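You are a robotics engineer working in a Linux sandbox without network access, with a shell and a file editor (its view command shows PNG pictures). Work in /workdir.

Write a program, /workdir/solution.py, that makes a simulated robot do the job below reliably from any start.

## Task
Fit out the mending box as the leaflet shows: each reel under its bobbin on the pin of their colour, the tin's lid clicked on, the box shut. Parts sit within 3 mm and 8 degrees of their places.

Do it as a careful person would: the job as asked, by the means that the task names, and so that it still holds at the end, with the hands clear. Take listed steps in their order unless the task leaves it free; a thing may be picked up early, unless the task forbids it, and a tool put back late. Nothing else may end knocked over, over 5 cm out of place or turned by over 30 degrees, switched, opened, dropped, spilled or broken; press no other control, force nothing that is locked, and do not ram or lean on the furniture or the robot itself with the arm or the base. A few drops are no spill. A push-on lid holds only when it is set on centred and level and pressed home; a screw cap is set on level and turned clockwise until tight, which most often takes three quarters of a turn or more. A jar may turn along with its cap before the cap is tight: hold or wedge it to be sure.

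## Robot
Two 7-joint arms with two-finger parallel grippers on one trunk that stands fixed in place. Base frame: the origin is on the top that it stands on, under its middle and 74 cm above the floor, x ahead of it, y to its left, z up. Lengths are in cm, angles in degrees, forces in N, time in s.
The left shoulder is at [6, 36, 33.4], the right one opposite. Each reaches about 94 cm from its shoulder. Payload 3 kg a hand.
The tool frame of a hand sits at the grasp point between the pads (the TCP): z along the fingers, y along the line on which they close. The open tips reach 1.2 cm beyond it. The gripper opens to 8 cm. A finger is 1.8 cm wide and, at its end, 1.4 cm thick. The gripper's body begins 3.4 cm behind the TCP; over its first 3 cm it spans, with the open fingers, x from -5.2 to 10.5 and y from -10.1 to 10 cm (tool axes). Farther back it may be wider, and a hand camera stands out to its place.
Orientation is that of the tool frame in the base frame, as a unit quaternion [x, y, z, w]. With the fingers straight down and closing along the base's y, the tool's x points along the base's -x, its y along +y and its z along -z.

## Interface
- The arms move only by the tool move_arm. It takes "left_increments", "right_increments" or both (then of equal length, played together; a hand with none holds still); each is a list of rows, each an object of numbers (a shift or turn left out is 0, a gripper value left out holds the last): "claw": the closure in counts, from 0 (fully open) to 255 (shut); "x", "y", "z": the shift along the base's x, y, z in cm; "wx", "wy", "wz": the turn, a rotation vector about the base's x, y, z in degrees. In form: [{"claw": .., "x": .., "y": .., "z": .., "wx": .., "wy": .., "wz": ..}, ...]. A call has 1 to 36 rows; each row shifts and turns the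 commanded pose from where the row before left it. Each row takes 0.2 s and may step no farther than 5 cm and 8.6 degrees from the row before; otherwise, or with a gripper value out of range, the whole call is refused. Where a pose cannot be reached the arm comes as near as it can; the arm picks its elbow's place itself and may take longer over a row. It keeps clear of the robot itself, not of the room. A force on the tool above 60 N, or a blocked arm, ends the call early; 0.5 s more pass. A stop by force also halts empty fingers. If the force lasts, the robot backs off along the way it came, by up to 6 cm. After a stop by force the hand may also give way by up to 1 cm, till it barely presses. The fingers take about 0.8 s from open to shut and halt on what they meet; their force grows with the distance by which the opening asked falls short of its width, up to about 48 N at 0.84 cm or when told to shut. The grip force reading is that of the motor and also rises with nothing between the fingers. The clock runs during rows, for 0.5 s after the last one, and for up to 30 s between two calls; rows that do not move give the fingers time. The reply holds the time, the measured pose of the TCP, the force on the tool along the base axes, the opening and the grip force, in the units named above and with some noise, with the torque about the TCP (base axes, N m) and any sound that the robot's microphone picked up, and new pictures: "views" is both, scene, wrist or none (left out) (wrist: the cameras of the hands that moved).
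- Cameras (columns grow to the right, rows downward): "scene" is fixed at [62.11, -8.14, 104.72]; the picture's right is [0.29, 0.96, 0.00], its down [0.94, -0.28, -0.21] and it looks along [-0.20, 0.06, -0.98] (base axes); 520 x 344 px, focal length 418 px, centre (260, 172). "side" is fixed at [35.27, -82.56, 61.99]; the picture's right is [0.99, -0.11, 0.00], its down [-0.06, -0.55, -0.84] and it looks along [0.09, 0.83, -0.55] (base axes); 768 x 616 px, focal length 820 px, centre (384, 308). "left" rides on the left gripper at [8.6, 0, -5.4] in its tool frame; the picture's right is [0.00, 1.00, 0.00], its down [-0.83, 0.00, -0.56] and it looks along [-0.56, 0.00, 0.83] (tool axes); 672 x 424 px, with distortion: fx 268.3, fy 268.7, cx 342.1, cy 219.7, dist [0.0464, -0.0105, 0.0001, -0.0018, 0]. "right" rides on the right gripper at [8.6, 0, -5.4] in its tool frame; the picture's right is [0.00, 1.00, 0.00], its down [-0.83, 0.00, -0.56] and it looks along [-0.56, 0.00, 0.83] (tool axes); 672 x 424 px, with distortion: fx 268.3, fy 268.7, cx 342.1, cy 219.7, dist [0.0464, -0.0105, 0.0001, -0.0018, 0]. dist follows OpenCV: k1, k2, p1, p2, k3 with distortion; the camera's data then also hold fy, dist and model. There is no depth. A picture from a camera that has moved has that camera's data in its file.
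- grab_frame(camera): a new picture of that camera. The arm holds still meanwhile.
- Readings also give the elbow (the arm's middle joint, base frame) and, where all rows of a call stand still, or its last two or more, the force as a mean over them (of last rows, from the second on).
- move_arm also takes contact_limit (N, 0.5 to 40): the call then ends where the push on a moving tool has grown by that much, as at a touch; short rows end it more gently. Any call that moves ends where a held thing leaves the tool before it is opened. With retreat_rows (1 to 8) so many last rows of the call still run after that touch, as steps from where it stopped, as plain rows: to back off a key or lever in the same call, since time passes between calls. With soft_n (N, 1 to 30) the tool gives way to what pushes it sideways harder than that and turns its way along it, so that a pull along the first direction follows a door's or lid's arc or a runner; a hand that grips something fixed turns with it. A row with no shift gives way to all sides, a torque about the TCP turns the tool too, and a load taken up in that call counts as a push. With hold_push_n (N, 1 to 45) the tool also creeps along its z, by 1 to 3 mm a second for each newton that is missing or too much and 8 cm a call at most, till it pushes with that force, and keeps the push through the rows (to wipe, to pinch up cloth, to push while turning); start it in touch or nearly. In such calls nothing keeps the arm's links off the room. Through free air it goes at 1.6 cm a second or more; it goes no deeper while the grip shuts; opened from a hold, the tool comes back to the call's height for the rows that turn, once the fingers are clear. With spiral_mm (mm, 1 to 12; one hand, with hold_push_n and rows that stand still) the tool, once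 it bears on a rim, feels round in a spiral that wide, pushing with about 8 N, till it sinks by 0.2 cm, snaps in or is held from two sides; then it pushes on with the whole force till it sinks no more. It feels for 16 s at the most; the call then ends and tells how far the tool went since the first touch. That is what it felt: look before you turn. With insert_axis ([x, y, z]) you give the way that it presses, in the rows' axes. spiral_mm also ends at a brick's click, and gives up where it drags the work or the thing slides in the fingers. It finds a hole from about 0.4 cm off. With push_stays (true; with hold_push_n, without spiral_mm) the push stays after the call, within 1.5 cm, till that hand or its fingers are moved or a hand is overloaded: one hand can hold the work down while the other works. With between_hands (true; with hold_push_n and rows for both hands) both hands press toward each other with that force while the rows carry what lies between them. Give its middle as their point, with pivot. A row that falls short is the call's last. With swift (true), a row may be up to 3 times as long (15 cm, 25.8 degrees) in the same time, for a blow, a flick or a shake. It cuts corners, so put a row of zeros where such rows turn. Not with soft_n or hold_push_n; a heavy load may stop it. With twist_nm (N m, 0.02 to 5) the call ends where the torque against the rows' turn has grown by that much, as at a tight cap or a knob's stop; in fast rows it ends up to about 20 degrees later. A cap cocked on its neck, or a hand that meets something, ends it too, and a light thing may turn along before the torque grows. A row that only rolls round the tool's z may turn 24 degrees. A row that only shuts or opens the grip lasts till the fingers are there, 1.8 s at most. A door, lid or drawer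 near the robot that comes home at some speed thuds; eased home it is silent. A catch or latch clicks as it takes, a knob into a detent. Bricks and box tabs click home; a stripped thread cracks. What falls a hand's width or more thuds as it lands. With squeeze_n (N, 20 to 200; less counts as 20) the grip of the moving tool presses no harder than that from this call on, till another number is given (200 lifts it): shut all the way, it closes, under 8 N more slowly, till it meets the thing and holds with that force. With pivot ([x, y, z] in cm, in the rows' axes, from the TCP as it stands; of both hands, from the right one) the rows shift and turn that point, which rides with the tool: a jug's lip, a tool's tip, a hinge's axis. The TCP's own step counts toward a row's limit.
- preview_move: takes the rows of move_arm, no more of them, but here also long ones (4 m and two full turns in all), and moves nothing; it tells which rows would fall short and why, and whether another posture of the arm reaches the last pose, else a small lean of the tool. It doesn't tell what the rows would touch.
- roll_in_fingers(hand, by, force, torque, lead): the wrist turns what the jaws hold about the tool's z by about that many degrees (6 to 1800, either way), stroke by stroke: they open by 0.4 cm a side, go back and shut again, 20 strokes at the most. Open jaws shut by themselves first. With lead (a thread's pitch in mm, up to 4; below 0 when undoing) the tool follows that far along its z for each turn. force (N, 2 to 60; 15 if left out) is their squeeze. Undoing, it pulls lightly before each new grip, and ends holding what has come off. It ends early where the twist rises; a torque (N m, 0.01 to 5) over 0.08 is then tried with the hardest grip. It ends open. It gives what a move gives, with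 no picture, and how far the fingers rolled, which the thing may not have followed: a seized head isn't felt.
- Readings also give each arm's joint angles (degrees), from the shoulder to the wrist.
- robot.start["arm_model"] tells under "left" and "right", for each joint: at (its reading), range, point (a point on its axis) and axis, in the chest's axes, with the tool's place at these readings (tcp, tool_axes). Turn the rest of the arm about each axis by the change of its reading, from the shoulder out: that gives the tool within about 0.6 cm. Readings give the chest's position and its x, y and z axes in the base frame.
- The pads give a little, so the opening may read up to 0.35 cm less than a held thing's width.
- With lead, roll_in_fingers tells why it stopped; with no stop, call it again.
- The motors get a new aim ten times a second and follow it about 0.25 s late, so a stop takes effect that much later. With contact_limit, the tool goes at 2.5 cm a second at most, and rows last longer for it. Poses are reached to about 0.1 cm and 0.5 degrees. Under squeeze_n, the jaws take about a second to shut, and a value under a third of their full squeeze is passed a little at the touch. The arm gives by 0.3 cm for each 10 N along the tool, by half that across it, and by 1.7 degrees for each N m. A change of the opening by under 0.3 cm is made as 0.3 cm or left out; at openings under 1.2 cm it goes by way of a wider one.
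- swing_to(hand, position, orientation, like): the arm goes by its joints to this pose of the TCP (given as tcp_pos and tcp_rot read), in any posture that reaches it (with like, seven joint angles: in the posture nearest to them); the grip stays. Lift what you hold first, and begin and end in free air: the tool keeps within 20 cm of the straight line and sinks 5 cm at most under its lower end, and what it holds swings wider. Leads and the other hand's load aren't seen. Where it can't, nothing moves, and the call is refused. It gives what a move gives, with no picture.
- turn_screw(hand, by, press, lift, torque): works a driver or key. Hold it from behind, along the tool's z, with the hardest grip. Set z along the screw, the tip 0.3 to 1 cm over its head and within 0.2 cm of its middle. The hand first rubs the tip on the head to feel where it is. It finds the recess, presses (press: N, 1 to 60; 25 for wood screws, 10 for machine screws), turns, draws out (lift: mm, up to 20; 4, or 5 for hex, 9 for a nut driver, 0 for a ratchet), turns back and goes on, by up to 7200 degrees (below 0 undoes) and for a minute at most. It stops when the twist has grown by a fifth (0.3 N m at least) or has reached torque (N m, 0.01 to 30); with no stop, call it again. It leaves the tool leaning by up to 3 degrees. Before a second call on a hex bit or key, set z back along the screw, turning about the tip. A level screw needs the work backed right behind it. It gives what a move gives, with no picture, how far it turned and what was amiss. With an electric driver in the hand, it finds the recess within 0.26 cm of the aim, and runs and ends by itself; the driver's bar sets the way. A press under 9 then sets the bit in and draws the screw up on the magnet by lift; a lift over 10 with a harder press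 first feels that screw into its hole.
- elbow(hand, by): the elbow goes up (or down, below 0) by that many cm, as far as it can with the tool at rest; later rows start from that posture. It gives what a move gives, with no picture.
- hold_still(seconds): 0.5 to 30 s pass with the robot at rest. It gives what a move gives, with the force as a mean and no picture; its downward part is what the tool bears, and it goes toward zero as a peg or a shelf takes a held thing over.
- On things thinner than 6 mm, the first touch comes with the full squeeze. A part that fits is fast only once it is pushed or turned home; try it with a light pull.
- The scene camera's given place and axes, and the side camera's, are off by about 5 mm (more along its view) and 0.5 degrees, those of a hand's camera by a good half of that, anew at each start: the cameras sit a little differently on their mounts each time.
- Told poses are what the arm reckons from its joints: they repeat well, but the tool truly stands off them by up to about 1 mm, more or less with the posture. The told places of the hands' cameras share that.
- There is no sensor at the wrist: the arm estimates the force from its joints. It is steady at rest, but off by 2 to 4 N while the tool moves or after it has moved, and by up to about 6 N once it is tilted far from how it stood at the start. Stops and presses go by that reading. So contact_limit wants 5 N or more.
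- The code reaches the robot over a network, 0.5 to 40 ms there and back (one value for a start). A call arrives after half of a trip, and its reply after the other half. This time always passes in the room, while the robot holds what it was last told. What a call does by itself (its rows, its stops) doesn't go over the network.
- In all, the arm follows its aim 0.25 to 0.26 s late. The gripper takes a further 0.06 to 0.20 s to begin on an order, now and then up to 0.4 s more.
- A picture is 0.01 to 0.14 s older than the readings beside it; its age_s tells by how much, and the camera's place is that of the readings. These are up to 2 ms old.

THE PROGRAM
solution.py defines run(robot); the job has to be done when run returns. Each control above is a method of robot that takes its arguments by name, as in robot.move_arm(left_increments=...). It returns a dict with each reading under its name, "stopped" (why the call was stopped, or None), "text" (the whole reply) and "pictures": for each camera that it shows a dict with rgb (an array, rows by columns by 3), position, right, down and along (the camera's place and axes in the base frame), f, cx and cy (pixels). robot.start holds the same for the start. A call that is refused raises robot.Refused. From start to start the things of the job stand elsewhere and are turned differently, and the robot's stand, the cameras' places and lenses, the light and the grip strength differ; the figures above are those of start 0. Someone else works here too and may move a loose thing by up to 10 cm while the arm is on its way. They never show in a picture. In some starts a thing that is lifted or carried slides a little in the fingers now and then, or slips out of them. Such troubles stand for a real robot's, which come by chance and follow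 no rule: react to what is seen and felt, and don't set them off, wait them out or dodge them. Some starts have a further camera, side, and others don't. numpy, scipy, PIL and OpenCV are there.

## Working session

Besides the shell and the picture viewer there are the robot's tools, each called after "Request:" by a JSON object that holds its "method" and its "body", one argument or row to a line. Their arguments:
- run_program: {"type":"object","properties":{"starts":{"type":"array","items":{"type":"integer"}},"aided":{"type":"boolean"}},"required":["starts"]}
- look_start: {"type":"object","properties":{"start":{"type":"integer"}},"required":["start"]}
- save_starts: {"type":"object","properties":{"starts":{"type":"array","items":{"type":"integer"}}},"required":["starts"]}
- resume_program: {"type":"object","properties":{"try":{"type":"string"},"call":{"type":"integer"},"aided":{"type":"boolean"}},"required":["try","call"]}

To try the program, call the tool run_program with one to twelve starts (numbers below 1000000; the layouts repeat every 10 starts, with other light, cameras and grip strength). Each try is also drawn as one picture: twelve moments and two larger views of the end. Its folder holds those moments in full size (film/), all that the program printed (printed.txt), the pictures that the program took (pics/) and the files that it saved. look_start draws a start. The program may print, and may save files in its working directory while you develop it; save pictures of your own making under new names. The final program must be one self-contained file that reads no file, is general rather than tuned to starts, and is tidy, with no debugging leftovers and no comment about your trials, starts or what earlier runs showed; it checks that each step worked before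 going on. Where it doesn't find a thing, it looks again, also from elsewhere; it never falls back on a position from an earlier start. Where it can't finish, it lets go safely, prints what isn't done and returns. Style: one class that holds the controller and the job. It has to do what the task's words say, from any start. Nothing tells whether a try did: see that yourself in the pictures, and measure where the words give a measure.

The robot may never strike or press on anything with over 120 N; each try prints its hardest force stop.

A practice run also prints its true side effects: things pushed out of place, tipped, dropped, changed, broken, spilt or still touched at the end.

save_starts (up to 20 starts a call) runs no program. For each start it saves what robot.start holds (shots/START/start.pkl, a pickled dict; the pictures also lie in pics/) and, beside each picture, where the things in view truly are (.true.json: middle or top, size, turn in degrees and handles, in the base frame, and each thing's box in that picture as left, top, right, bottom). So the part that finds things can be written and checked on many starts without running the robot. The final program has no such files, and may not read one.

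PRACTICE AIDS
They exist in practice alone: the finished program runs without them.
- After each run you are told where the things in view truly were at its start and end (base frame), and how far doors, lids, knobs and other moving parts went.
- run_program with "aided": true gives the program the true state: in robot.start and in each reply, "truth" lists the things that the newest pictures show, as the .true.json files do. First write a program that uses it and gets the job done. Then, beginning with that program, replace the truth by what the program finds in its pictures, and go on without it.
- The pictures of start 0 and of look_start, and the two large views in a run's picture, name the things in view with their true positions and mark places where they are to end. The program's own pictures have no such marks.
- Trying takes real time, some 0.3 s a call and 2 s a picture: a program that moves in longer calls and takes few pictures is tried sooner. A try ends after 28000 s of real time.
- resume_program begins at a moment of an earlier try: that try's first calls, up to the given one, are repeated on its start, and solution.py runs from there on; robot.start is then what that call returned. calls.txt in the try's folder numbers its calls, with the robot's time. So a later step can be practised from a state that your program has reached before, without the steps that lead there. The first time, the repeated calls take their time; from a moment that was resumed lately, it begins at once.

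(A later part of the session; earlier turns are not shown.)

Request:
{"method": "run_program", "body": {
  "starts": [0,1,2,3,4,5,6,7],
  "aided": true
}}

```text
start 0: the program ran to its end; ended at 1174 s after 627 calls; force stops 0; side effects: none; picture: runs/015_start0/film.png
truly, at the start (base frame, cm): long divider middle [43.1, -8.1, 2.4], turned 39.0 degrees; short divider middle [41.0, -16.9, 2.4], turned 39.0 degrees; short divider middle [55.3, -5.3, 2.4], turned 39.0 degrees; red cotton reel middle [53.7, 25.6, 2.7], turned 39.0 degrees; red wound bobbin middle [53.0, 17.4, 1.5], turned 39.0 degrees; yellow cotton reel middle [44.8, 18.4, 2.7], turned 39.0 degrees; yellow wound bobbin middle [61.9, 24.5, 1.5], turned 39.0 degrees; green cotton reel middle [58.1, 29.2, 2.7], turned 39.0 degrees; green wound bobbin middle [48.6, 13.8, 1.5], turned 39.0 degrees; blue cotton reel middle [49.3, 22.0, 2.7], turned 39.0 degrees; blue wound bobbin middle [57.5, 20.9, 1.5], turned 39.0 degrees; pincushion middle [65.4, 18.4, 2.6], turned 39.0 degrees; round tape measure middle [53.8, 9.0, 1.8], turned 39.0 degrees; thread wax cake middle [70.2, 12.6, 1.8], turned 39.0 degrees; button tin middle [59.6, 13.7, 2.0], turned 39.0 degrees; thimble middle [60.5, 4.7, 2.0], turned 39.0 degrees
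truly, at the end (base frame, cm): long divider middle [34.5, 2.4, 2.9], turned 40.0 degrees; short divider middle [37.5, 5.0, 2.9], turned 130.0 degrees; short divider middle [31.4, -0.1, 2.9], turned 130.0 degrees; red cotton reel middle [24.4, -1.0, 3.2], turned 146.0 degrees; red wound bobbin middle [24.4, -0.9, 5.6], turned -19.0 degrees; yellow cotton reel middle [27.2, 1.4, 3.2], turned 101.0 degrees; yellow wound bobbin middle [27.2, 1.4, 5.6], turned -14.0 degrees; green cotton reel middle [36.9, 9.5, 3.2], turned -49.0 degrees; green wound bobbin middle [36.9, 9.4, 5.6], turned -28.0 degrees; blue cotton reel middle [39.7, 11.7, 3.2], turned -77.0 degrees; blue wound bobbin middle [39.6, 11.7, 5.6], turned -33.0 degrees; pincushion middle [30.8, -5.7, 3.1], turned 91.0 degrees; round tape measure middle [43.2, 4.6, 2.3], turned -81.0 degrees; thread wax cake middle [33.4, 6.5, 2.3], turned -39.0 degrees; button tin middle [36.9, -0.5, 2.5], turned 129.0 degrees; thimble middle [30.7, 4.3, 2.5], turned -9.0 degrees
red reel: DROPPED
blue reel: DROPPED
button tin: DROPPED
tape measure: DROPPED
tin's lid: DROPPED

start 1: the program ran to its end; ended at 1921 s after 733 calls; force stops 0; side effects: none; picture: runs/015_start1/film.png
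truly, at the start (base frame, cm): long divider middle [44.9, -5.7, 2.1], turned 40.0 degrees; short divider middle [42.9, -14.6, 2.1], turned 40.0 degrees; short divider middle [57.1, -2.8, 2.1], turned 40.0 degrees; red cotton reel middle [55.0, 28.1, 2.4], turned 40.0 degrees; red wound bobbin middle [54.5, 19.8, 1.2], turned 40.0 degrees; yellow cotton reel middle [46.3, 20.8, 2.4], turned 40.0 degrees; yellow wound bobbin middle [63.3, 27.1, 1.2], turned 40.0 degrees; green cotton reel middle [59.4, 31.7, 2.4], turned 40.0 degrees; green wound bobbin middle [50.1, 16.2, 1.2], turned 40.0 degrees; blue cotton reel middle [50.7, 24.4, 2.4], turned 40.0 degrees; blue wound bobbin middle [58.9, 23.5, 1.2], turned 40.0 degrees; pincushion middle [66.9, 21.0, 2.3], turned 40.0 degrees; round tape measure middle [55.4, 11.4, 1.5], turned 40.0 degrees; thread wax cake middle [71.7, 15.3, 1.5], turned 40.0 degrees; button tin middle [61.1, 16.2, 1.7], turned 40.0 degrees; thimble middle [62.1, 7.3, 1.7], turned 40.0 degrees
truly, at the end (base frame, cm): long divider middle [37.0, 4.5, 2.6], turned 39.0 degrees; short divider middle [33.9, 1.9, 2.6], turned 129.0 degrees; short divider middle [40.1, 7.0, 2.6], turned 129.0 degrees; red cotton reel middle [27.0, 1.2, 2.9], turned -32.0 degrees; red wound bobbin middle [27.0, 1.2, 5.3], turned 0.0 degrees; yellow cotton reel middle [29.7, 3.5, 2.9], turned 98.0 degrees; yellow wound bobbin middle [33.6, 4.3, 1.7], turned -57.0 degrees; green cotton reel middle [39.5, 11.4, 2.9], turned -50.0 degrees; green wound bobbin middle [50.1, 16.2, 1.2], turned 40.0 degrees; blue cotton reel middle [42.2, 13.7, 2.9], turned 124.0 degrees; blue wound bobbin middle [58.9, 23.5, 1.2], turned 40.0 degrees; pincushion middle [66.9, 21.0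, 2.3], turned 40.0 degrees; round tape measure middle [55.4, 11.4, 1.5], turned 40.0 degrees; thread wax cake middle [71.7, 15.3, 1.5], turned 40.0 degrees; button tin middle [61.1, 16.2, 1.7], turned 40.0 degrees; thimble middle [62.1, 7.3, 1.7], turned 40.0 degrees
blue reel: DROPPED
red bobbin: DROPPED
red bobbin: it did not go into its place
yellow bobbin: DROPPED
yellow bobbin: the fingers met something on their way down
yellow bobbin: the fingers met something on their way down
yellow bobbin: the fingers met something on their way down
yellow bobbin: the fingers met something on their way down
yellow bobbin: the grip missed it
Stopped, as the yellow bobbin could not be fitted. Not done: yellow bobbin, green bobbin, blue bobbin, thimble, wax cake, pincushion, button tin, tape measure, tin's lid, box's lid

start 2: the program ran to its end; ended at 1312 s after 700 calls; force stops 0; side effects: none; picture: runs/015_start2/film.png
truly, at the start (base frame, cm): long divider middle [47.0, -6.0, 2.3], turned 38.0 degrees; short divider middle [44.7, -14.8, 2.3], turned 38.0 degrees; short divider middle [59.2, -3.4, 2.3], turned 38.0 degrees; red cotton reel middle [57.9, 27.5, 2.6], turned 38.0 degrees; red wound bobbin middle [57.1, 19.3, 1.4], turned 38.0 degrees; yellow cotton reel middle [48.9, 20.5, 2.6], turned 38.0 degrees; yellow wound bobbin middle [66.1, 26.4, 1.4], turned 38.0 degrees; green cotton reel middle [62.3, 31.1, 2.6], turned 38.0 degrees; green wound bobbin middle [52.7, 15.8, 1.4], turned 38.0 degrees; blue cotton reel middle [53.4, 24.0, 2.6], turned 38.0 degrees; blue wound bobbin middle [61.6, 22.8, 1.4], turned 38.0 degrees; pincushion middle [69.5, 20.2, 2.5], turned 38.0 degrees; round tape measure middle [57.8, 10.9,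 1.7], turned 38.0 degrees; thread wax cake middle [74.2, 14.3, 1.7], turned 38.0 degrees; button tin middle [63.7, 15.6, 1.9], turned 38.0 degrees; thimble middle [64.4, 6.6, 1.9], turned 38.0 degrees
truly, at the end (base frame, cm): long divider middle [38.5, 4.0, 2.8], turned 39.0 degrees; short divider middle [37.1, 4.5, 4.0], turned 84.0 degrees; short divider middle [35.5, 1.5, 2.8], turned 129.0 degrees; red cotton reel middle [28.4, 0.8, 3.1], turned -30.0 degrees; red wound bobbin middle [28.4, 0.8, 5.5], turned -34.0 degrees; yellow cotton reel middle [31.2, 3.1, 3.1], turned -33.0 degrees; yellow wound bobbin middle [31.2, 3.1, 5.5], turned 73.0 degrees; green cotton reel middle [41.1, 11.1, 3.1], turned -126.0 degrees; green wound bobbin middle [41.1, 11.0, 5.5], turned -34.0 degrees; blue cotton reel middle [43.9, 13.3, 3.1], turned 91.0 degrees; blue wound bobbin middle [43.8, 13.2, 5.5], turned -34.0 degrees; pincushion middle [69.6, 20.2, 2.5], turned 38.0 degrees; round tape measure middle [57.8, 10.9, 1.7], turned 38.0 degrees; thread wax cake middle [74.2, 14.3, 1.7], turned 38.0 degrees; button tin middle [63.7, 15.5, 1.9], turned 38.0 degrees; thimble middle [57.0, 0.6, 1.9], turned 56.0 degrees
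yellow reel: DROPPED
green reel: DROPPED
yellow bobbin: DROPPED
green bobbin: DROPPED
thimble: it did not go into its place
thimble: it did not go into its place
thimble: it did not go into its place
thimble: it did not go into its place
thimble: it did not go into its place
thimble: it did not go into its place
Stopped, as the thimble could not be fitted. Not done: thimble, wax cake, pincushion, button tin, tape measure, tin's lid, box's lid

start 3: the program ran to its end; ended at 609 s after 397 calls; force stops 0; side effects: none; picture: runs/015_start3/film.png
truly, at the start (base frame, cm): long divider middle [46.4, -4.1, 2.0], turned 42.0 degrees; short divider middle [44.7, -13.0, 2.0], turned 42.0 degrees; short divider middle [58.4, -0.8, 2.0], turned 42.0 degrees; red cotton reel middle [55.4, 30.0, 2.3], turned 42.0 degrees; red wound bobbin middle [55.1, 21.8, 1.1], turned 42.0 degrees; yellow cotton reel middle [46.9, 22.5, 2.3], turned 42.0 degrees; yellow wound bobbin middle [63.7, 29.3, 1.1], turned 42.0 degrees; green cotton reel middle [59.7, 33.8, 2.3], turned 42.0 degrees; green wound bobbin middle [50.9, 18.0, 1.1], turned 42.0 degrees; blue cotton reel middle [51.2, 26.2, 2.3], turned 42.0 degrees; blue wound bobbin middle [59.4, 25.5, 1.1], turned 42.0 degrees; pincushion middle [67.5, 23.4, 2.3], turned 42.0 degrees; round tape measure middle [56.3, 13.4, 1.4], turned 42.0 degrees; thread wax cake middle [72.5, 17.8, 1.4], turned 42.0 degrees; button tin middle [61.9, 18.4, 1.7], turned 42.0 degrees; thimble middle [63.1, 9.5, 1.6], turned 42.0 degrees
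truly, at the end (base frame, cm): long divider middle [37.7, 5.8, 2.5], turned 41.0 degrees; short divider middle [40.7, 8.5, 2.5], turned 131.0 degrees; short divider middle [34.7, 3.2, 2.5], turned 131.0 degrees; red cotton reel middle [27.8, 2.2, 2.8], turned -30.0 degrees; red wound bobbin middle [27.7, 2.2, 5.2], turned -31.0 degrees; yellow cotton reel middle [30.5, 4.6, 2.8], turned 100.0 degrees; yellow wound bobbin middle [30.5, 4.6, 5.2], turned -30.0 degrees; green cotton reel middle [39.9, 12.9, 2.8], turned -50.0 degrees; green wound bobbin middle [40.0, 12.9, 5.2], turned 35.0 degrees; blue cotton reel middle [42.7, 15.3, 2.8], turned 99.0 degrees; blue wound bobbin middle [42.7, 15.3, 5.2], turned -48.0 degrees; pincushion middle [34.2, -2.5, 2.8], turned 10.0 degrees; round tape measure middle [46.4, 8.2, 1.9], turned 20.0 degrees; thread wax cake middle [36.5, 9.8, 1.9], turned -50.0 degrees; button tin middle [40.3, 3.0, 2.2], turned 10.0 degrees; thimble middle [33.9, 7.5, 2.1], turned -9.0 degrees
blue reel: DROPPED
green bobbin: DROPPED

start 4: the program ran to its end; ended at 1241 s after 636 calls; force stops 0; side effects: none; picture: runs/015_start4/film.png
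truly, at the start (base frame, cm): long divider middle [51.6, 0.1, 1.6], turned 42.0 degrees; short divider middle [49.9, -8.8, 1.6], turned 42.0 degrees; short divider middle [63.7, 3.5, 1.6], turned 42.0 degrees; red cotton reel middle [60.6, 34.3, 1.9], turned 42.0 degrees; red wound bobbin middle [60.3, 26.0, 0.7], turned 42.0 degrees; yellow cotton reel middle [52.1, 26.7, 1.9], turned 42.0 degrees; yellow wound bobbin middle [68.9, 33.6, 0.7], turned 42.0 degrees; green cotton reel middle [64.9, 38.1, 1.9], turned 42.0 degrees; green wound bobbin middle [56.1, 22.2, 0.7], turned 42.0 degrees; blue cotton reel middle [56.3, 30.5, 1.9], turned 42.0 degrees; blue wound bobbin middle [64.6, 29.8, 0.7], turned 42.0 degrees; pincushion middle [72.7, 27.6, 1.8], turned 42.0 degrees; round tape measure middle [61.5, 17.6, 1.0], turned 42.0 degrees; thread wax cake middle [77.7, 22.0, 1.0], turned 42.0 degrees; button tin middle [67.1, 22.6, 1.2], turned 42.0 degrees; thimble middle [68.3, 13.7, 1.2], turned 42.0 degrees
truly, at the end (base frame, cm): long divider middle [43.0, 10.2, 2.1], turned 41.0 degrees; short divider middle [46.0, 12.8, 2.1], turned 131.0 degrees; short divider middle [40.0, 7.5, 2.1], turned 131.0 degrees; red cotton reel middle [33.1, 6.5, 2.4], turned -30.0 degrees; red wound bobbin middle [33.1, 6.5, 4.8], turned -28.0 degrees; yellow cotton reel middle [35.8, 8.8, 2.4], turned 95.0 degrees; yellow wound bobbin middle [35.7, 8.8, 4.8], turned 117.0 degrees; green cotton reel middle [45.2, 17.2, 2.4], turned -67.0 degrees; green wound bobbin middle [45.2, 17.2, 4.8], turned -38.0 degrees; blue cotton reel middle [47.9, 19.6, 2.4], turned 90.0 degrees; blue wound bobbin middle [47.8, 19.6, 4.8], turned -25.0 degrees; pincushion middle [39.5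, 1.9, 2.3], turned 0.0 degrees; round tape measure middle [51.6, 12.6, 1.5], turned 20.0 degrees; thread wax cake middle [41.7, 14.2, 1.5], turned -50.0 degrees; button tin middle [45.6, 7.3, 1.7], turned -85.0 degrees; thimble middle [39.2, 11.8, 1.7], turned 46.0 degrees
green reel: DROPPED
red bobbin: it is not between the fingers
yellow bobbin: DROPPED
yellow bobbin: the fingers met something on their way down
yellow bobbin: the fingers met something on their way down
thimble: DROPPED

start 5: the program ran to its end; ended at 2441 s after 912 calls; force stops 0; side effects: none; picture: runs/015_start5/film.png
truly, at the start (base frame, cm): long divider middle [51.1, -3.2, 1.5], turned 42.0 degrees; short divider middle [49.5, -12.1, 1.5], turned 42.0 degrees; short divider middle [63.1, 0.4, 1.5], turned 42.0 degrees; red cotton reel middle [59.6, 31.1, 1.8], turned 42.0 degrees; red wound bobbin middle [59.5, 22.8, 0.6], turned 42.0 degrees; yellow cotton reel middle [51.2, 23.4, 1.8], turned 42.0 degrees; yellow wound bobbin middle [67.9, 30.5, 0.6], turned 42.0 degrees; green cotton reel middle [63.8, 34.9, 1.8], turned 42.0 degrees; green wound bobbin middle [55.3, 19.0, 0.6], turned 42.0 degrees; blue cotton reel middle [55.4, 27.2, 1.8], turned 42.0 degrees; blue wound bobbin middle [63.7, 26.7, 0.6], turned 42.0 degrees; pincushion middle [71.8, 24.6, 1.8], turned 42.0 degrees; round tape measure middle [60.7, 14.5, 0.9], turned 42.0 degrees; thread wax cake middle [76.8, 19.1, 0.9], turned 42.0 degrees; button tin middle [66.2, 19.5, 1.2], turned 42.0 degrees; thimble middle [67.6, 10.6, 1.1], turned 42.0 degrees
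truly, at the end (base frame, cm): long divider middle [41.9, 4.9, 2.0], turned 40.0 degrees; short divider middle [45.0, 7.5, 2.0], turned 130.0 degrees; short divider middle [38.9, 2.4, 2.0], turned 130.0 degrees; red cotton reel middle [31.9, 1.6, 2.3], turned -28.0 degrees; red wound bobbin middle [31.9, 1.5, 4.7], turned -32.0 degrees; yellow cotton reel middle [34.6, 3.9, 2.3], turned -23.0 degrees; yellow wound bobbin middle [34.7, 3.9, 4.7], turned 35.0 degrees; green cotton reel middle [44.3, 11.9, 2.3], turned -92.0 degrees; green wound bobbin middle [44.3, 11.9, 4.7], turned -86.0 degrees; blue cotton reel middle [47.1, 14.3, 2.3], turned -143.0 degrees; blue wound bobbin middle [47.1, 14.2, 4.7], turned -35.0 degrees; pincushion middle [38.2, -3.2, 2.3], turned 22.0 degrees; round tape measure middle [50.7, 7.1, 1.4], turned 20.0 degrees; thread wax cake middle [40.7, 9.0, 1.4], turned -39.0 degrees; button tin middle [44.4, 2.1, 1.7], turned 11.0 degrees; thimble middle [38.1, 6.7, 1.6], turned 7.0 degrees
yellow reel: DROPPED
blue reel: DROPPED
yellow bobbin: DROPPED
green bobbin: DROPPED
green bobbin: it is no longer where it was
green bobbin: it is no longer where it was
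green bobbin: it is no longer where it was
green bobbin: the fingers met something on their way down
thimble: DROPPED
pincushion: DROPPED

start 6: the program ran to its end; ended at 1044 s after 572 calls; force stops 0; side effects: none; picture: runs/015_start6/film.png
truly, at the start (base frame, cm): long divider middle [51.0, -2.9, 1.8], turned 42.0 degrees; short divider middle [49.3, -11.8, 1.8], turned 42.0 degrees; short divider middle [63.0, 0.5, 1.8], turned 42.0 degrees; red cotton reel middle [59.8, 31.3, 2.1], turned 42.0 degrees; red wound bobbin middle [59.6, 23.0, 0.9], turned 42.0 degrees; yellow cotton reel middle [51.4, 23.7, 2.1], turned 42.0 degrees; yellow wound bobbin middle [68.1, 30.6, 0.9], turned 42.0 degrees; green cotton reel middle [64.1, 35.1, 2.1], turned 42.0 degrees; green wound bobbin middle [55.4, 19.2, 0.9], turned 42.0 degrees; blue cotton reel middle [55.6, 27.5, 2.1], turned 42.0 degrees; blue wound bobbin middle [63.9, 26.8, 0.9], turned 42.0 degrees; pincushion middle [71.9, 24.7, 2.1], turned 42.0 degrees; round tape measure middle [60.8, 14.7, 1.2], turned 42.0 degrees; thread wax cake middle [77.0, 19.1, 1.2], turned 42.0 degrees; button tin middle [66.4, 19.7, 1.5], turned 42.0 degrees; thimble middle [67.7, 10.8, 1.4], turned 42.0 degrees
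truly, at the end (base frame, cm): long divider middle [42.5, 6.9, 2.3], turned 42.0 degrees; short divider middle [45.5, 9.6, 2.3], turned 132.0 degrees; short divider middle [39.5, 4.3, 2.3], turned 132.0 degrees; red cotton reel middle [32.5, 3.2, 2.6], turned -73.0 degrees; red wound bobbin middle [32.5, 3.2, 5.0], turned -29.0 degrees; yellow cotton reel middle [35.2, 5.7, 2.6], turned 105.0 degrees; yellow wound bobbin middle [35.2, 5.7, 5.0], turned -30.0 degrees; green cotton reel middle [44.5, 14.1, 2.6], turned -50.0 degrees; green wound bobbin middle [44.6, 14.0, 5.0], turned -30.0 degrees; blue cotton reel middle [47.3, 16.5, 2.6], turned 90.0 degrees; blue wound bobbin middle [47.2, 16.5, 5.0], turned -29.0 degrees; pincushion middle [38.9, -1.3, 2.6], turned 98.0 degrees; round tape measure middle [51.0, 9.6, 1.7], turned -75.0 degrees; thread wax cake middle [41.1, 10.9, 1.7], turned 94.0 degrees; button tin middle [45.0, 4.2, 2.0], turned 10.0 degrees; thimble middle [38.5, 8.6, 1.9], turned -10.0 degrees
red reel: DROPPED
red reel: the fingers met something on their way down
wax cake: DROPPED
wax cake: it is no longer where it was
pincushion: DROPPED

start 7: the program ran to its end; ended at 829 s after 477 calls; force stops 0; side effects: none; picture: runs/015_start7/film.png
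truly, at the start (base frame, cm): long divider middle [45.3, -6.4, 2.0], turned 40.0 degrees; short divider middle [43.3, -15.2, 2.0], turned 40.0 degrees; short divider middle [57.5, -3.5, 2.0], turned 40.0 degrees; red cotton reel middle [55.5, 27.4, 2.3], turned 40.0 degrees; red wound bobbin middle [54.9, 19.2, 1.1], turned 40.0 degrees; yellow cotton reel middle [46.7, 20.1, 2.3], turned 40.0 degrees; yellow wound bobbin middle [63.7, 26.4, 1.1], turned 40.0 degrees; green cotton reel middle [59.9, 31.1, 2.3], turned 40.0 degrees; green wound bobbin middle [50.6, 15.5, 1.1], turned 40.0 degrees; blue cotton reel middle [51.1, 23.8, 2.3], turned 40.0 degrees; blue wound bobbin middle [59.3, 22.8, 1.1], turned 40.0 degrees; pincushion middle [67.3, 20.3, 2.3], turned 40.0 degrees; round tape measure middle [55.8, 10.8, 1.4], turned 40.0 degrees; thread wax cake middle [72.1, 14.6, 1.4], turned 40.0 degrees; button tin middle [61.6, 15.6, 1.7], turned 40.0 degrees; thimble middle [62.5, 6.6, 1.6], turned 40.0 degrees
truly, at the end (base frame, cm): long divider middle [37.2, 3.6, 2.5], turned 39.0 degrees; short divider middle [40.3, 6.1, 2.5], turned 129.0 degrees; short divider middle [34.1, 1.1, 2.5], turned 129.0 degrees; red cotton reel middle [27.1, 0.3, 2.8], turned -30.0 degrees; red wound bobbin middle [27.1, 0.2, 5.2], turned -163.0 degrees; yellow cotton reel middle [29.9, 2.5, 2.8], turned 54.0 degrees; yellow wound bobbin middle [29.9, 2.5, 5.2], turned -30.0 degrees; green cotton reel middle [39.6, 10.5, 2.8], turned -59.0 degrees; green wound bobbin middle [39.6, 10.5, 5.2], turned -30.0 degrees; blue cotton reel middle [42.4, 12.9, 2.8], turned 71.0 degrees; blue wound bobbin middle [42.4, 12.8, 5.2], turned -33.0 degrees; pincushion middle [33.4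, -4.6, 2.8], turned -89.0 degrees; round tape measure middle [46.0, 5.7, 1.9], turned 100.0 degrees; thread wax cake middle [36.0, 7.6, 1.9], turned -40.0 degrees; button tin middle [39.6, 0.7, 2.2], turned -22.0 degrees; thimble middle [33.3, 5.4, 2.1], turned -1.0 degrees
red reel: DROPPED
yellow reel: it slipped out of the fingers
red bobbin: DROPPED
thimble: DROPPED
button tin: DROPPED
```

```bash
cd /workdir; ls runs | tail -20; for s in 1 2; do echo "#### $s"; grep -E "==|seek|drag|TROUBLE|grasp worth" runs/015_start$s/log.txt | cut -c1-200 | head -120; done
```

```text
012_start31
013_start27
013_start31
013_start6
014_start0
014_start1
014_start2
014_start3
014_start4
014_start5
014_start6
014_start7
015_start0
015_start1
015_start2
015_start3
015_start4
015_start5
015_start6
015_start7
#### 1
[v8] == long divider 36.80
[v8]   grasp worth 4.70 drawback 0.00 open 1.80 tilt 0.00 in hand 0.00 [0.  0.  2.6]
[v14] == first short divider 92.40
[v14]   grasp worth 4.71 drawback 0.00 open 1.80 tilt 0.00 in hand 0.00 [ 1.7 -0.   2.6]
[v20] == second short divider 119.20
[v20]   grasp worth 4.68 drawback 0.00 open 1.80 tilt 0.00 in hand 0.00 [ 1.7 -0.   2.6]
[v26] == red reel 147.40
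[v26]   grasp worth 4.77 drawback 0.00 open 3.90 tilt 0.00 in hand 0.00 [0. 0. 3.]
[v33] == yellow reel 173.60
[v33]   grasp worth 4.53 drawback 0.00 open 3.90 tilt 0.00 in hand 0.00 [0. 0. 3.]
[v40] == green reel 197.40
[v40]   grasp worth 4.80 drawback 0.00 open 3.90 tilt 0.00 in hand 0.00 [0. 0. 3.]
[v47] == blue reel 221.90
[v47]   grasp worth 4.54 drawback 0.00 open 3.90 tilt 0.00 in hand 0.00 [0. 0. 3.]
[v50] TROUBLE DROPPED
[v50] == blue reel 233.70
[v58]   seek blue reel 0.64 e0.64 c0.99 [14.54  5.06  1.28] yaw -76.2 axis [71.1 18.9] tilt 89.87
[v58]   grasp worth -1.71 drawback 6.40 open 3.90 tilt 14.90 in hand 90.00 [ 0.31 -0.85  1.8 ]
[v66]   seek blue reel 0.56 e0.56 c1.00 [ 11.01 -15.54   1.26] yaw -50.1 axis [29.7 60.3] tilt 89.83
[v66]   grasp worth -0.32 drawback 5.05 open 3.90 tilt 14.83 in hand 75.00 [ 0.1  -0.27  1.88]
[v74]   seek blue reel 0.64 e0.64 c0.99 [ -7.86 -18.28   0.03] yaw -40.1 axis [0. 0.] tilt 0.00
[v74]   grasp worth 4.80 drawback 0.00 open 3.90 tilt 0.00 in hand 0.00 [0. 0. 3.]
[v81] == red bobbin 409.50
[v81]   grasp worth 4.79 drawback 0.00 open 3.50 tilt 0.00 in hand 0.00 [0.   0.   1.35]
[v84] TROUBLE DROPPED
[v84] == red bobbin 422.80
[v92]   seek red bobbin 0.51 e0.59 c0.88 [8.15 2.55 0.47] yaw -40.1 axis [0. 0.] tilt 0.00
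[v92]   drag [ 0.  -1.3  0. ] [0.   0.   1.82] -10.17
[v96]   seek red bobbin 0.35 e0.46 c0.77 [8.17 2.48 0.52] yaw -40.1 axis [0. 0.] tilt 0.00
[v96]   drag [ 0.  -1.3  0. ] [ 0.4  -0.4   1.82] 1.88
[v96]   dragged [ 0.01 -1.17 -0.05] [-3.4, 7.2, 8.7]
[v100]   seek red bobbin 0.26 e0.41 c0.63 [8.19 1.2  0.52] yaw -40.1 axis [0. 0.] tilt 0.00
[v104]   seek red bobbin 0.46 e0.60 c0.78 [8.17 1.18 0.44] yaw -40.1 axis [0. 0.] tilt 0.00
[v104]   drag [ 0.  -1.3  0. ] [0.   0.   1.82] -8.33
[v108]   seek red bobbin 0.31 e0.45 c0.69 [8.17 1.13 0.49] yaw -40.1 axis [0. 0.] tilt 0.00
[v108]   grasp worth -7.98 drawback 0.00 open 3.50 tilt 0.00 in hand 0.00 [0.   0.   1.35]
[v129] TROUBLE it did not go into its place
[v129] == red bobbin 712.90
[v138]   seek red bobbin 0.60 e0.63 c0.95 [ 11.99 -14.03  -0.02] yaw -40.1 axis [0. 0.] tilt 0.00
[v138]   grasp worth 4.80 drawback 0.00 open 3.50 tilt 0.00 in hand 0.00 [0.   0.   1.35]
[v145] == yellow bobbin 782.20
[v145]   grasp worth 4.79 drawback 0.00 open 3.50 tilt 0.00 in hand 0.00 [0.   0.   1.35]
[v148] TROUBLE DROPPED
[v148] == yellow bobbin 797.60
[v156]   seek yellow bobbin 0.47 e0.54 c0.85 [-0.19  1.38  0.46] yaw -40.1 axis [0. 0.] tilt 0.00
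[v156]   drag [-0.91  0.93  0.  ] [0.4  0.   1.81] 2.04
[v156]   dragged [-0.91  0.77  0.01] [1.9, 2.5, 9.0]
[v160]   seek yellow bobbin 0.50 e0.61 c0.82 [-1.04  2.13  0.47] yaw -40.1 axis [0. 0.] tilt 0.00
[v160]   drag [-1.3   0.02  0.  ] [0.8  0.   1.81] 3.71
[v160]   dragged [-1.26 -0.1   0.01] [-0.2, -1.6, 8.6]
[v164]   seek yellow bobbin 0.43 e0.53 c0.82 [-2.24  2.02  0.48] yaw -40.1 axis [0. 0.] tilt 0.00
[v164]   drag [ 1.3  -0.02  0.  ] [ 0.   -0.4   1.82] 1.73
[v164]   dragged [ 1.27 -0.09 -0.02] [0.0, -0.3, 6.0]
[v168]   seek yellow bobbin 0.43 e0.54 c0.79 [-1.    1.95  0.48] yaw -40.1 axis [0. 0.] tilt 0.00
[v168]   grasp worth -6.75 drawback 0.00 open 3.50 tilt 0.00 in hand 0.00 [0.   0.   1.35]
[v169] TROUBLE the fingers met something on their way down
[v169] == yellow bobbin 1028.80
[v177]   seek yellow bobbin 0.48 e0.60 c0.80 [-0.99  1.91  0.46] yaw -40.1 axis [0. 0.] tilt 0.00
[v177]   drag [-1.3   0.02  0.  ] [0.4  0.   1.81] 1.76
[v177]   dragged [-1.3  -0.14  0.03] [3.1, 2.9, 9.5]
[v181]   seek yellow bobbin 0.41 e0.50 c0.82 [-2.26  1.88  0.51] yaw -40.1 axis [0. 0.] tilt 0.00
[v181]   drag [ 1.3  -0.02  0.  ] [0.4  0.4  1.82] 2.68
[v181]   dragged [ 1.27 -0.18 -0.02] [-1.9, -2.6, 9.1]
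[v185]   seek yellow bobbin 0.45 e0.54 c0.84 [-1.08  1.79  0.45] yaw -40.1 axis [0. 0.] tilt 0.00
[v185]   drag [-1.3   0.02  0.  ] [0.4  0.4  1.82] 2.71
[v185]   dragged [-1.25 -0.08  0.04] [-1.2, -0.3, 7.1]
[v189]   seek yellow bobbin 0.40 e0.47 c0.85 [-2.31  1.8   0.46] yaw -40.1 axis [0. 0.] tilt 0.00
[v189]   grasp worth -7.45 drawback 0.00 open 3.50 tilt 0.00 in hand 0.00 [0.   0.   1.35]
[v190] TROUBLE the fingers met something on their way down
[v190] == yellow bobbin 1260.90
[v198]   seek yellow bobbin 0.47 e0.53 c0.88 [-2.36  1.82  0.48] yaw -40.1 axis [0. 0.] tilt 0.00
[v198]   drag [ 1.3  -0.02  0.  ] [0.4  0.4  1.82] 2.21
[v198]   dragged [ 1.26 -0.16  0.  ] [-3.2, 0.3, 9.0]
[v202]   seek yellow bobbin 0.44 e0.54 c0.82 [-1.03  1.72  0.48] yaw -40.1 axis [0. 0.] tilt 0.00
[v202]   drag [-1.3   0.02  0.  ] [0.4  0.4  1.81] 3.03
[v202]   dragged [-1.24 -0.07  0.01] [3.9, 0.5, 7.3]
[v206]   seek yellow bobbin 0.42 e0.51 c0.81 [-2.23  1.69  0.5 ] yaw -40.1 axis [0. 0.] tilt 0.00
[v206]   drag [ 1.3  -0.02  0.  ] [0.   0.   1.81] 1.85
[v206]   dragged [ 1.32 -0.06 -0.02] [-2.3, -2.9, 6.9]
[v210]   seek yellow bobbin 0.46 e0.55 c0.82 [-0.93  1.57  0.46] yaw -40.1 axis [0. 0.] tilt 0.00
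[v210]   grasp worth -8.12 drawback 0.00 open 3.50 tilt 0.00 in hand 0.00 [0.   0.   1.35]
[v211] TROUBLE the fingers met something on their way down
[v211] == yellow bobbin 1492.70
[v219]   seek yellow bobbin 0.46 e0.57 c0.80 [-0.92  1.6   0.48] yaw -40.1 axis [0. 0.] tilt 0.00
[v219]   drag [-1.3   0.02  0.  ] [0.4  0.4  1.82] 3.50
[v219]   dragged [-1.23 -0.11  0.  ] [2.4, 2.3, 11.5]
[v223]   seek yellow bobbin 0.42 e0.48 c0.87 [-2.21  1.58  0.48] yaw -40.1 axis [0. 0.] tilt 0.00
[v223]   drag [ 1.3  -0.02  0.  ] [0.4  0.4  1.82] 2.89
[v223]   dragged [ 1.24 -0.22  0.  ] [-1.2, -0.3, 8.8]
[v227]   seek yellow bobbin 0.42 e0.55 c0.76 [-0.93  1.52  0.48] yaw -40.1 axis [0. 0.] tilt 0.00
[v227]   drag [0.93 0.91 0.  ] [0.   0.   1.82] 2.13
[v227]   dragged [ 0.82  0.65 -0.  ] [-1.1, -6.8, 7.6]
[v231]   seek yellow bobbin 0.43 e0.54 c0.80 [-0.11  2.19  0.46] yaw -40.1 axis [0. 0.] tilt 0.00
[v231]   grasp worth -7.73 drawback 0.00 open 3.50 tilt 0.00 in hand 0.00 [0.   0.   1.35]
[v232] TROUBLE the fingers met something on their way down
[v232] == yellow bobbin 1731.90
[v240]   seek yellow bobbin 0.43 e0.54 c0.79 [-0.06  2.19  0.48] yaw -40.1 axis [0. 0.] tilt 0.00
[v240]   drag [-1.3   0.02  0.  ] [0.4  0.   1.82] 3.77
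[v240]   dragged [-1.18 -0.13 -0.01] [2.9, 1.6, 8.5]
[v244]   seek yellow bobbin 0.48 e0.61 c0.79 [-1.27  2.11  0.5 ] yaw -40.1 axis [0. 0.] tilt 0.00
[v244]   drag [-1.3   0.02  0.  ] [0.8  0.4  1.81] 2.59
[v244]   dragged [-1.27 -0.1  -0.04] [2.8, 0.5, 11.3]
[v248]   seek yellow bobbin 0.42 e0.52 c0.79 [-2.49  2.04  0.48] yaw -40.1 axis [0. 0.] tilt 0.00
[v248]   grasp worth 0.58 drawback 0.90 open 3.50 tilt 0.00 in hand 0.00 [0.   0.   1.65]
[v250] TROUBLE the grip missed it
#### 2
[v8] == long divider 36.60
[v8]   grasp worth 4.70 drawback 0.00 open 1.80 tilt 0.00 in hand 0.00 [0.  0.  2.6]
[v14] == first short divider 91.00
[v14]   grasp worth 4.68 drawback 0.00 open 1.80 tilt 0.00 in hand 0.00 [ 1.7 -0.   2.6]
[v20] == second short divider 118.00
[v20]   grasp worth 4.71 drawback 0.00 open 1.80 tilt 0.00 in hand 0.00 [ 1.7 -0.   2.6]
[v26] == red reel 145.10
[v26]   grasp worth 4.76 drawback 0.00 open 3.90 tilt 0.00 in hand 0.00 [0. 0. 3.]
[v33] == yellow reel 170.60
[v33]   grasp worth 4.53 drawback 0.00 open 3.90 tilt 0.00 in hand 0.00 [0. 0. 3.]
[v36] TROUBLE DROPPED
[v36] == yellow reel 183.70
[v44]   seek yellow reel 0.47 e0.48 c0.98 [5.87 6.32 0.56] yaw -38.2 axis [0. 0.] tilt 0.00
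[v44]   drag [ 3. -0.  0.] [0. 0. 3.] 2.78
[v44]   dragged [ 2.91 -0.19 -0.1 ] [-3.9, -0.4, 7.5]
[v48]   seek yellow reel 0.49 e0.51 c0.96 [8.8  6.21 0.58] yaw -38.2 axis [0. 0.] tilt 0.00
[v48]   grasp worth -1.57 drawback 0.00 open 3.10 tilt 0.00 in hand 0.00 [0. 0. 3.]
[v55] == green reel 326.70
[v55]   grasp worth 4.80 drawback 0.00 open 3.90 tilt 0.00 in hand 0.00 [0. 0. 3.]
[v58] TROUBLE DROPPED
[v58] == green reel 340.00
[v66]   seek green reel 0.63 e0.64 c0.98 [26.73  5.89  0.07] yaw -38.2 axis [0. 0.] tilt 0.00
[v66]   grasp worth 4.69 drawback 0.00 open 3.90 tilt 0.00 in hand 0.00 [0. 0. 3.]
[v73] == blue reel 398.40
[v73]   grasp worth 4.38 drawback 0.00 open 3.90 tilt 0.00 in hand 0.00 [0. 0. 3.]
[v80] == red bobbin 420.50
[v80]   grasp worth 4.80 drawback 0.00 open 3.50 tilt 0.00 in hand 0.00 [0.   0.   1.35]
[v87] == yellow bobbin 441.60
[v87]   grasp worth 4.80 drawback 0.00 open 3.50 tilt 0.00 in hand 0.00 [0.   0.   1.35]
[v90] TROUBLE DROPPED
[v90] == yellow bobbin 457.70
[v98]   seek yellow bobbin 0.51 e0.57 c0.89 [2.64 1.48 0.5 ] yaw -38.2 axis [0. 0.] tilt 0.00
[v98]   grasp worth 0.48 drawback 0.90 open 3.50 tilt 0.00 in hand 0.00 [0.   0.   1.65]
[v105] == green bobbin 523.60
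[v105]   grasp worth 4.77 drawback 0.00 open 3.50 tilt 0.00 in hand 0.00 [0.   0.   1.35]
[v108] TROUBLE DROPPED
[v108] == green bobbin 537.60
[v116]   seek green bobbin 0.35 e0.39 c0.89 [7.6  1.97 0.54] yaw -38.2 axis [0. 0.] tilt 0.00
[v116]   drag [1.3  0.01 0.  ] [ 0.   -0.4   1.82] 2.52
[v116]   dragged [ 1.25 -0.11 -0.08] [-0.2, 0.1, 6.8]
[v120]   seek green bobbin 0.25 e0.36 c0.70 [8.88 1.81 0.54] yaw -177.4 axis [-3.3  5.5] tilt 6.36
[v124]   seek green bobbin 0.48 e0.53 c0.91 [8.86 1.92 0.55] yaw -38.2 axis [0. 0.] tilt 0.00
[v124]   drag [-1.3  -0.01  0.  ] [0.   0.   1.81] 1.76
[v124]   dragged [-1.23 -0.2  -0.1 ] [1.2, 2.1, 8.7]
[v128]   seek green bobbin 0.32 e0.41 c0.79 [7.61 1.79 0.54] yaw -38.2 axis [0. 0.] tilt 0.00
[v128]   grasp worth 0.67 drawback 0.90 open 3.50 tilt 0.00 in hand 0.00 [0.   0.   1.65]
[v135] == blue bobbin 767.00
[v135]   grasp worth 4.79 drawback 0.00 open 3.50 tilt 0.00 in hand 0.00 [0.   0.   1.35]
[v142] == thimble 786.80
[v142]   grasp worth 4.76 drawback 0.00 open 3.25 tilt 0.00 in hand 0.00 [0.   0.   1.85]
[v151] TROUBLE it did not go into its place
[v151] == thimble 831.10
[v160]   seek thimble 0.51 e0.51 c1.00 [ 11.8  -14.24   0.07] yaw -38.2 axis [0. 0.] tilt 0.00
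[v160]   grasp worth 4.80 drawback 0.00 open 3.25 tilt 0.00 in hand 0.00 [0.   0.   1.85]
[v169] TROUBLE it did not go into its place
[v169] == thimble 926.00
[v178]   seek thimble 0.50 e0.50 c1.00 [ 12.04 -14.06   0.05] yaw -38.2 axis [0. 0.] tilt 0.00
[v178]   grasp worth 4.80 drawback 0.00 open 3.25 tilt 0.00 in hand 0.00 [0.   0.   1.85]
[v187] TROUBLE it did not go into its place
[v187] == thimble 1016.90
[v196]   seek thimble 0.51 e0.51 c1.00 [ 11.98 -14.13   0.04] yaw -38.2 axis [0. 0.] tilt 0.00
[v196]   grasp worth 4.80 drawback 0.00 open 3.25 tilt 0.00 in hand 0.00 [0.   0.   1.85]
[v205] TROUBLE it did not go into its place
[v205] == thimble 1107.00
[v214]   seek thimble 0.51 e0.51 c1.00 [ 11.92 -14.11   0.03] yaw -38.2 axis [0. 0.] tilt 0.00
[v214]   grasp worth 4.80 drawback 0.00 open 3.25 tilt 0.00 in hand 0.00 [0.   0.   1.85]
[v223] TROUBLE it did not go into its place
[v223] == thimble 1197.60
[v232]   seek thimble 0.52 e0.52 c1.00 [ 11.99 -13.97   0.02] yaw -38.2 axis [0. 0.] tilt 0.00
[v232]   grasp worth 4.80 drawback 0.00 open 3.25 tilt 0.00 in hand 0.00 [0.   0.   1.85]
[v241] TROUBLE it did not go into its place
```

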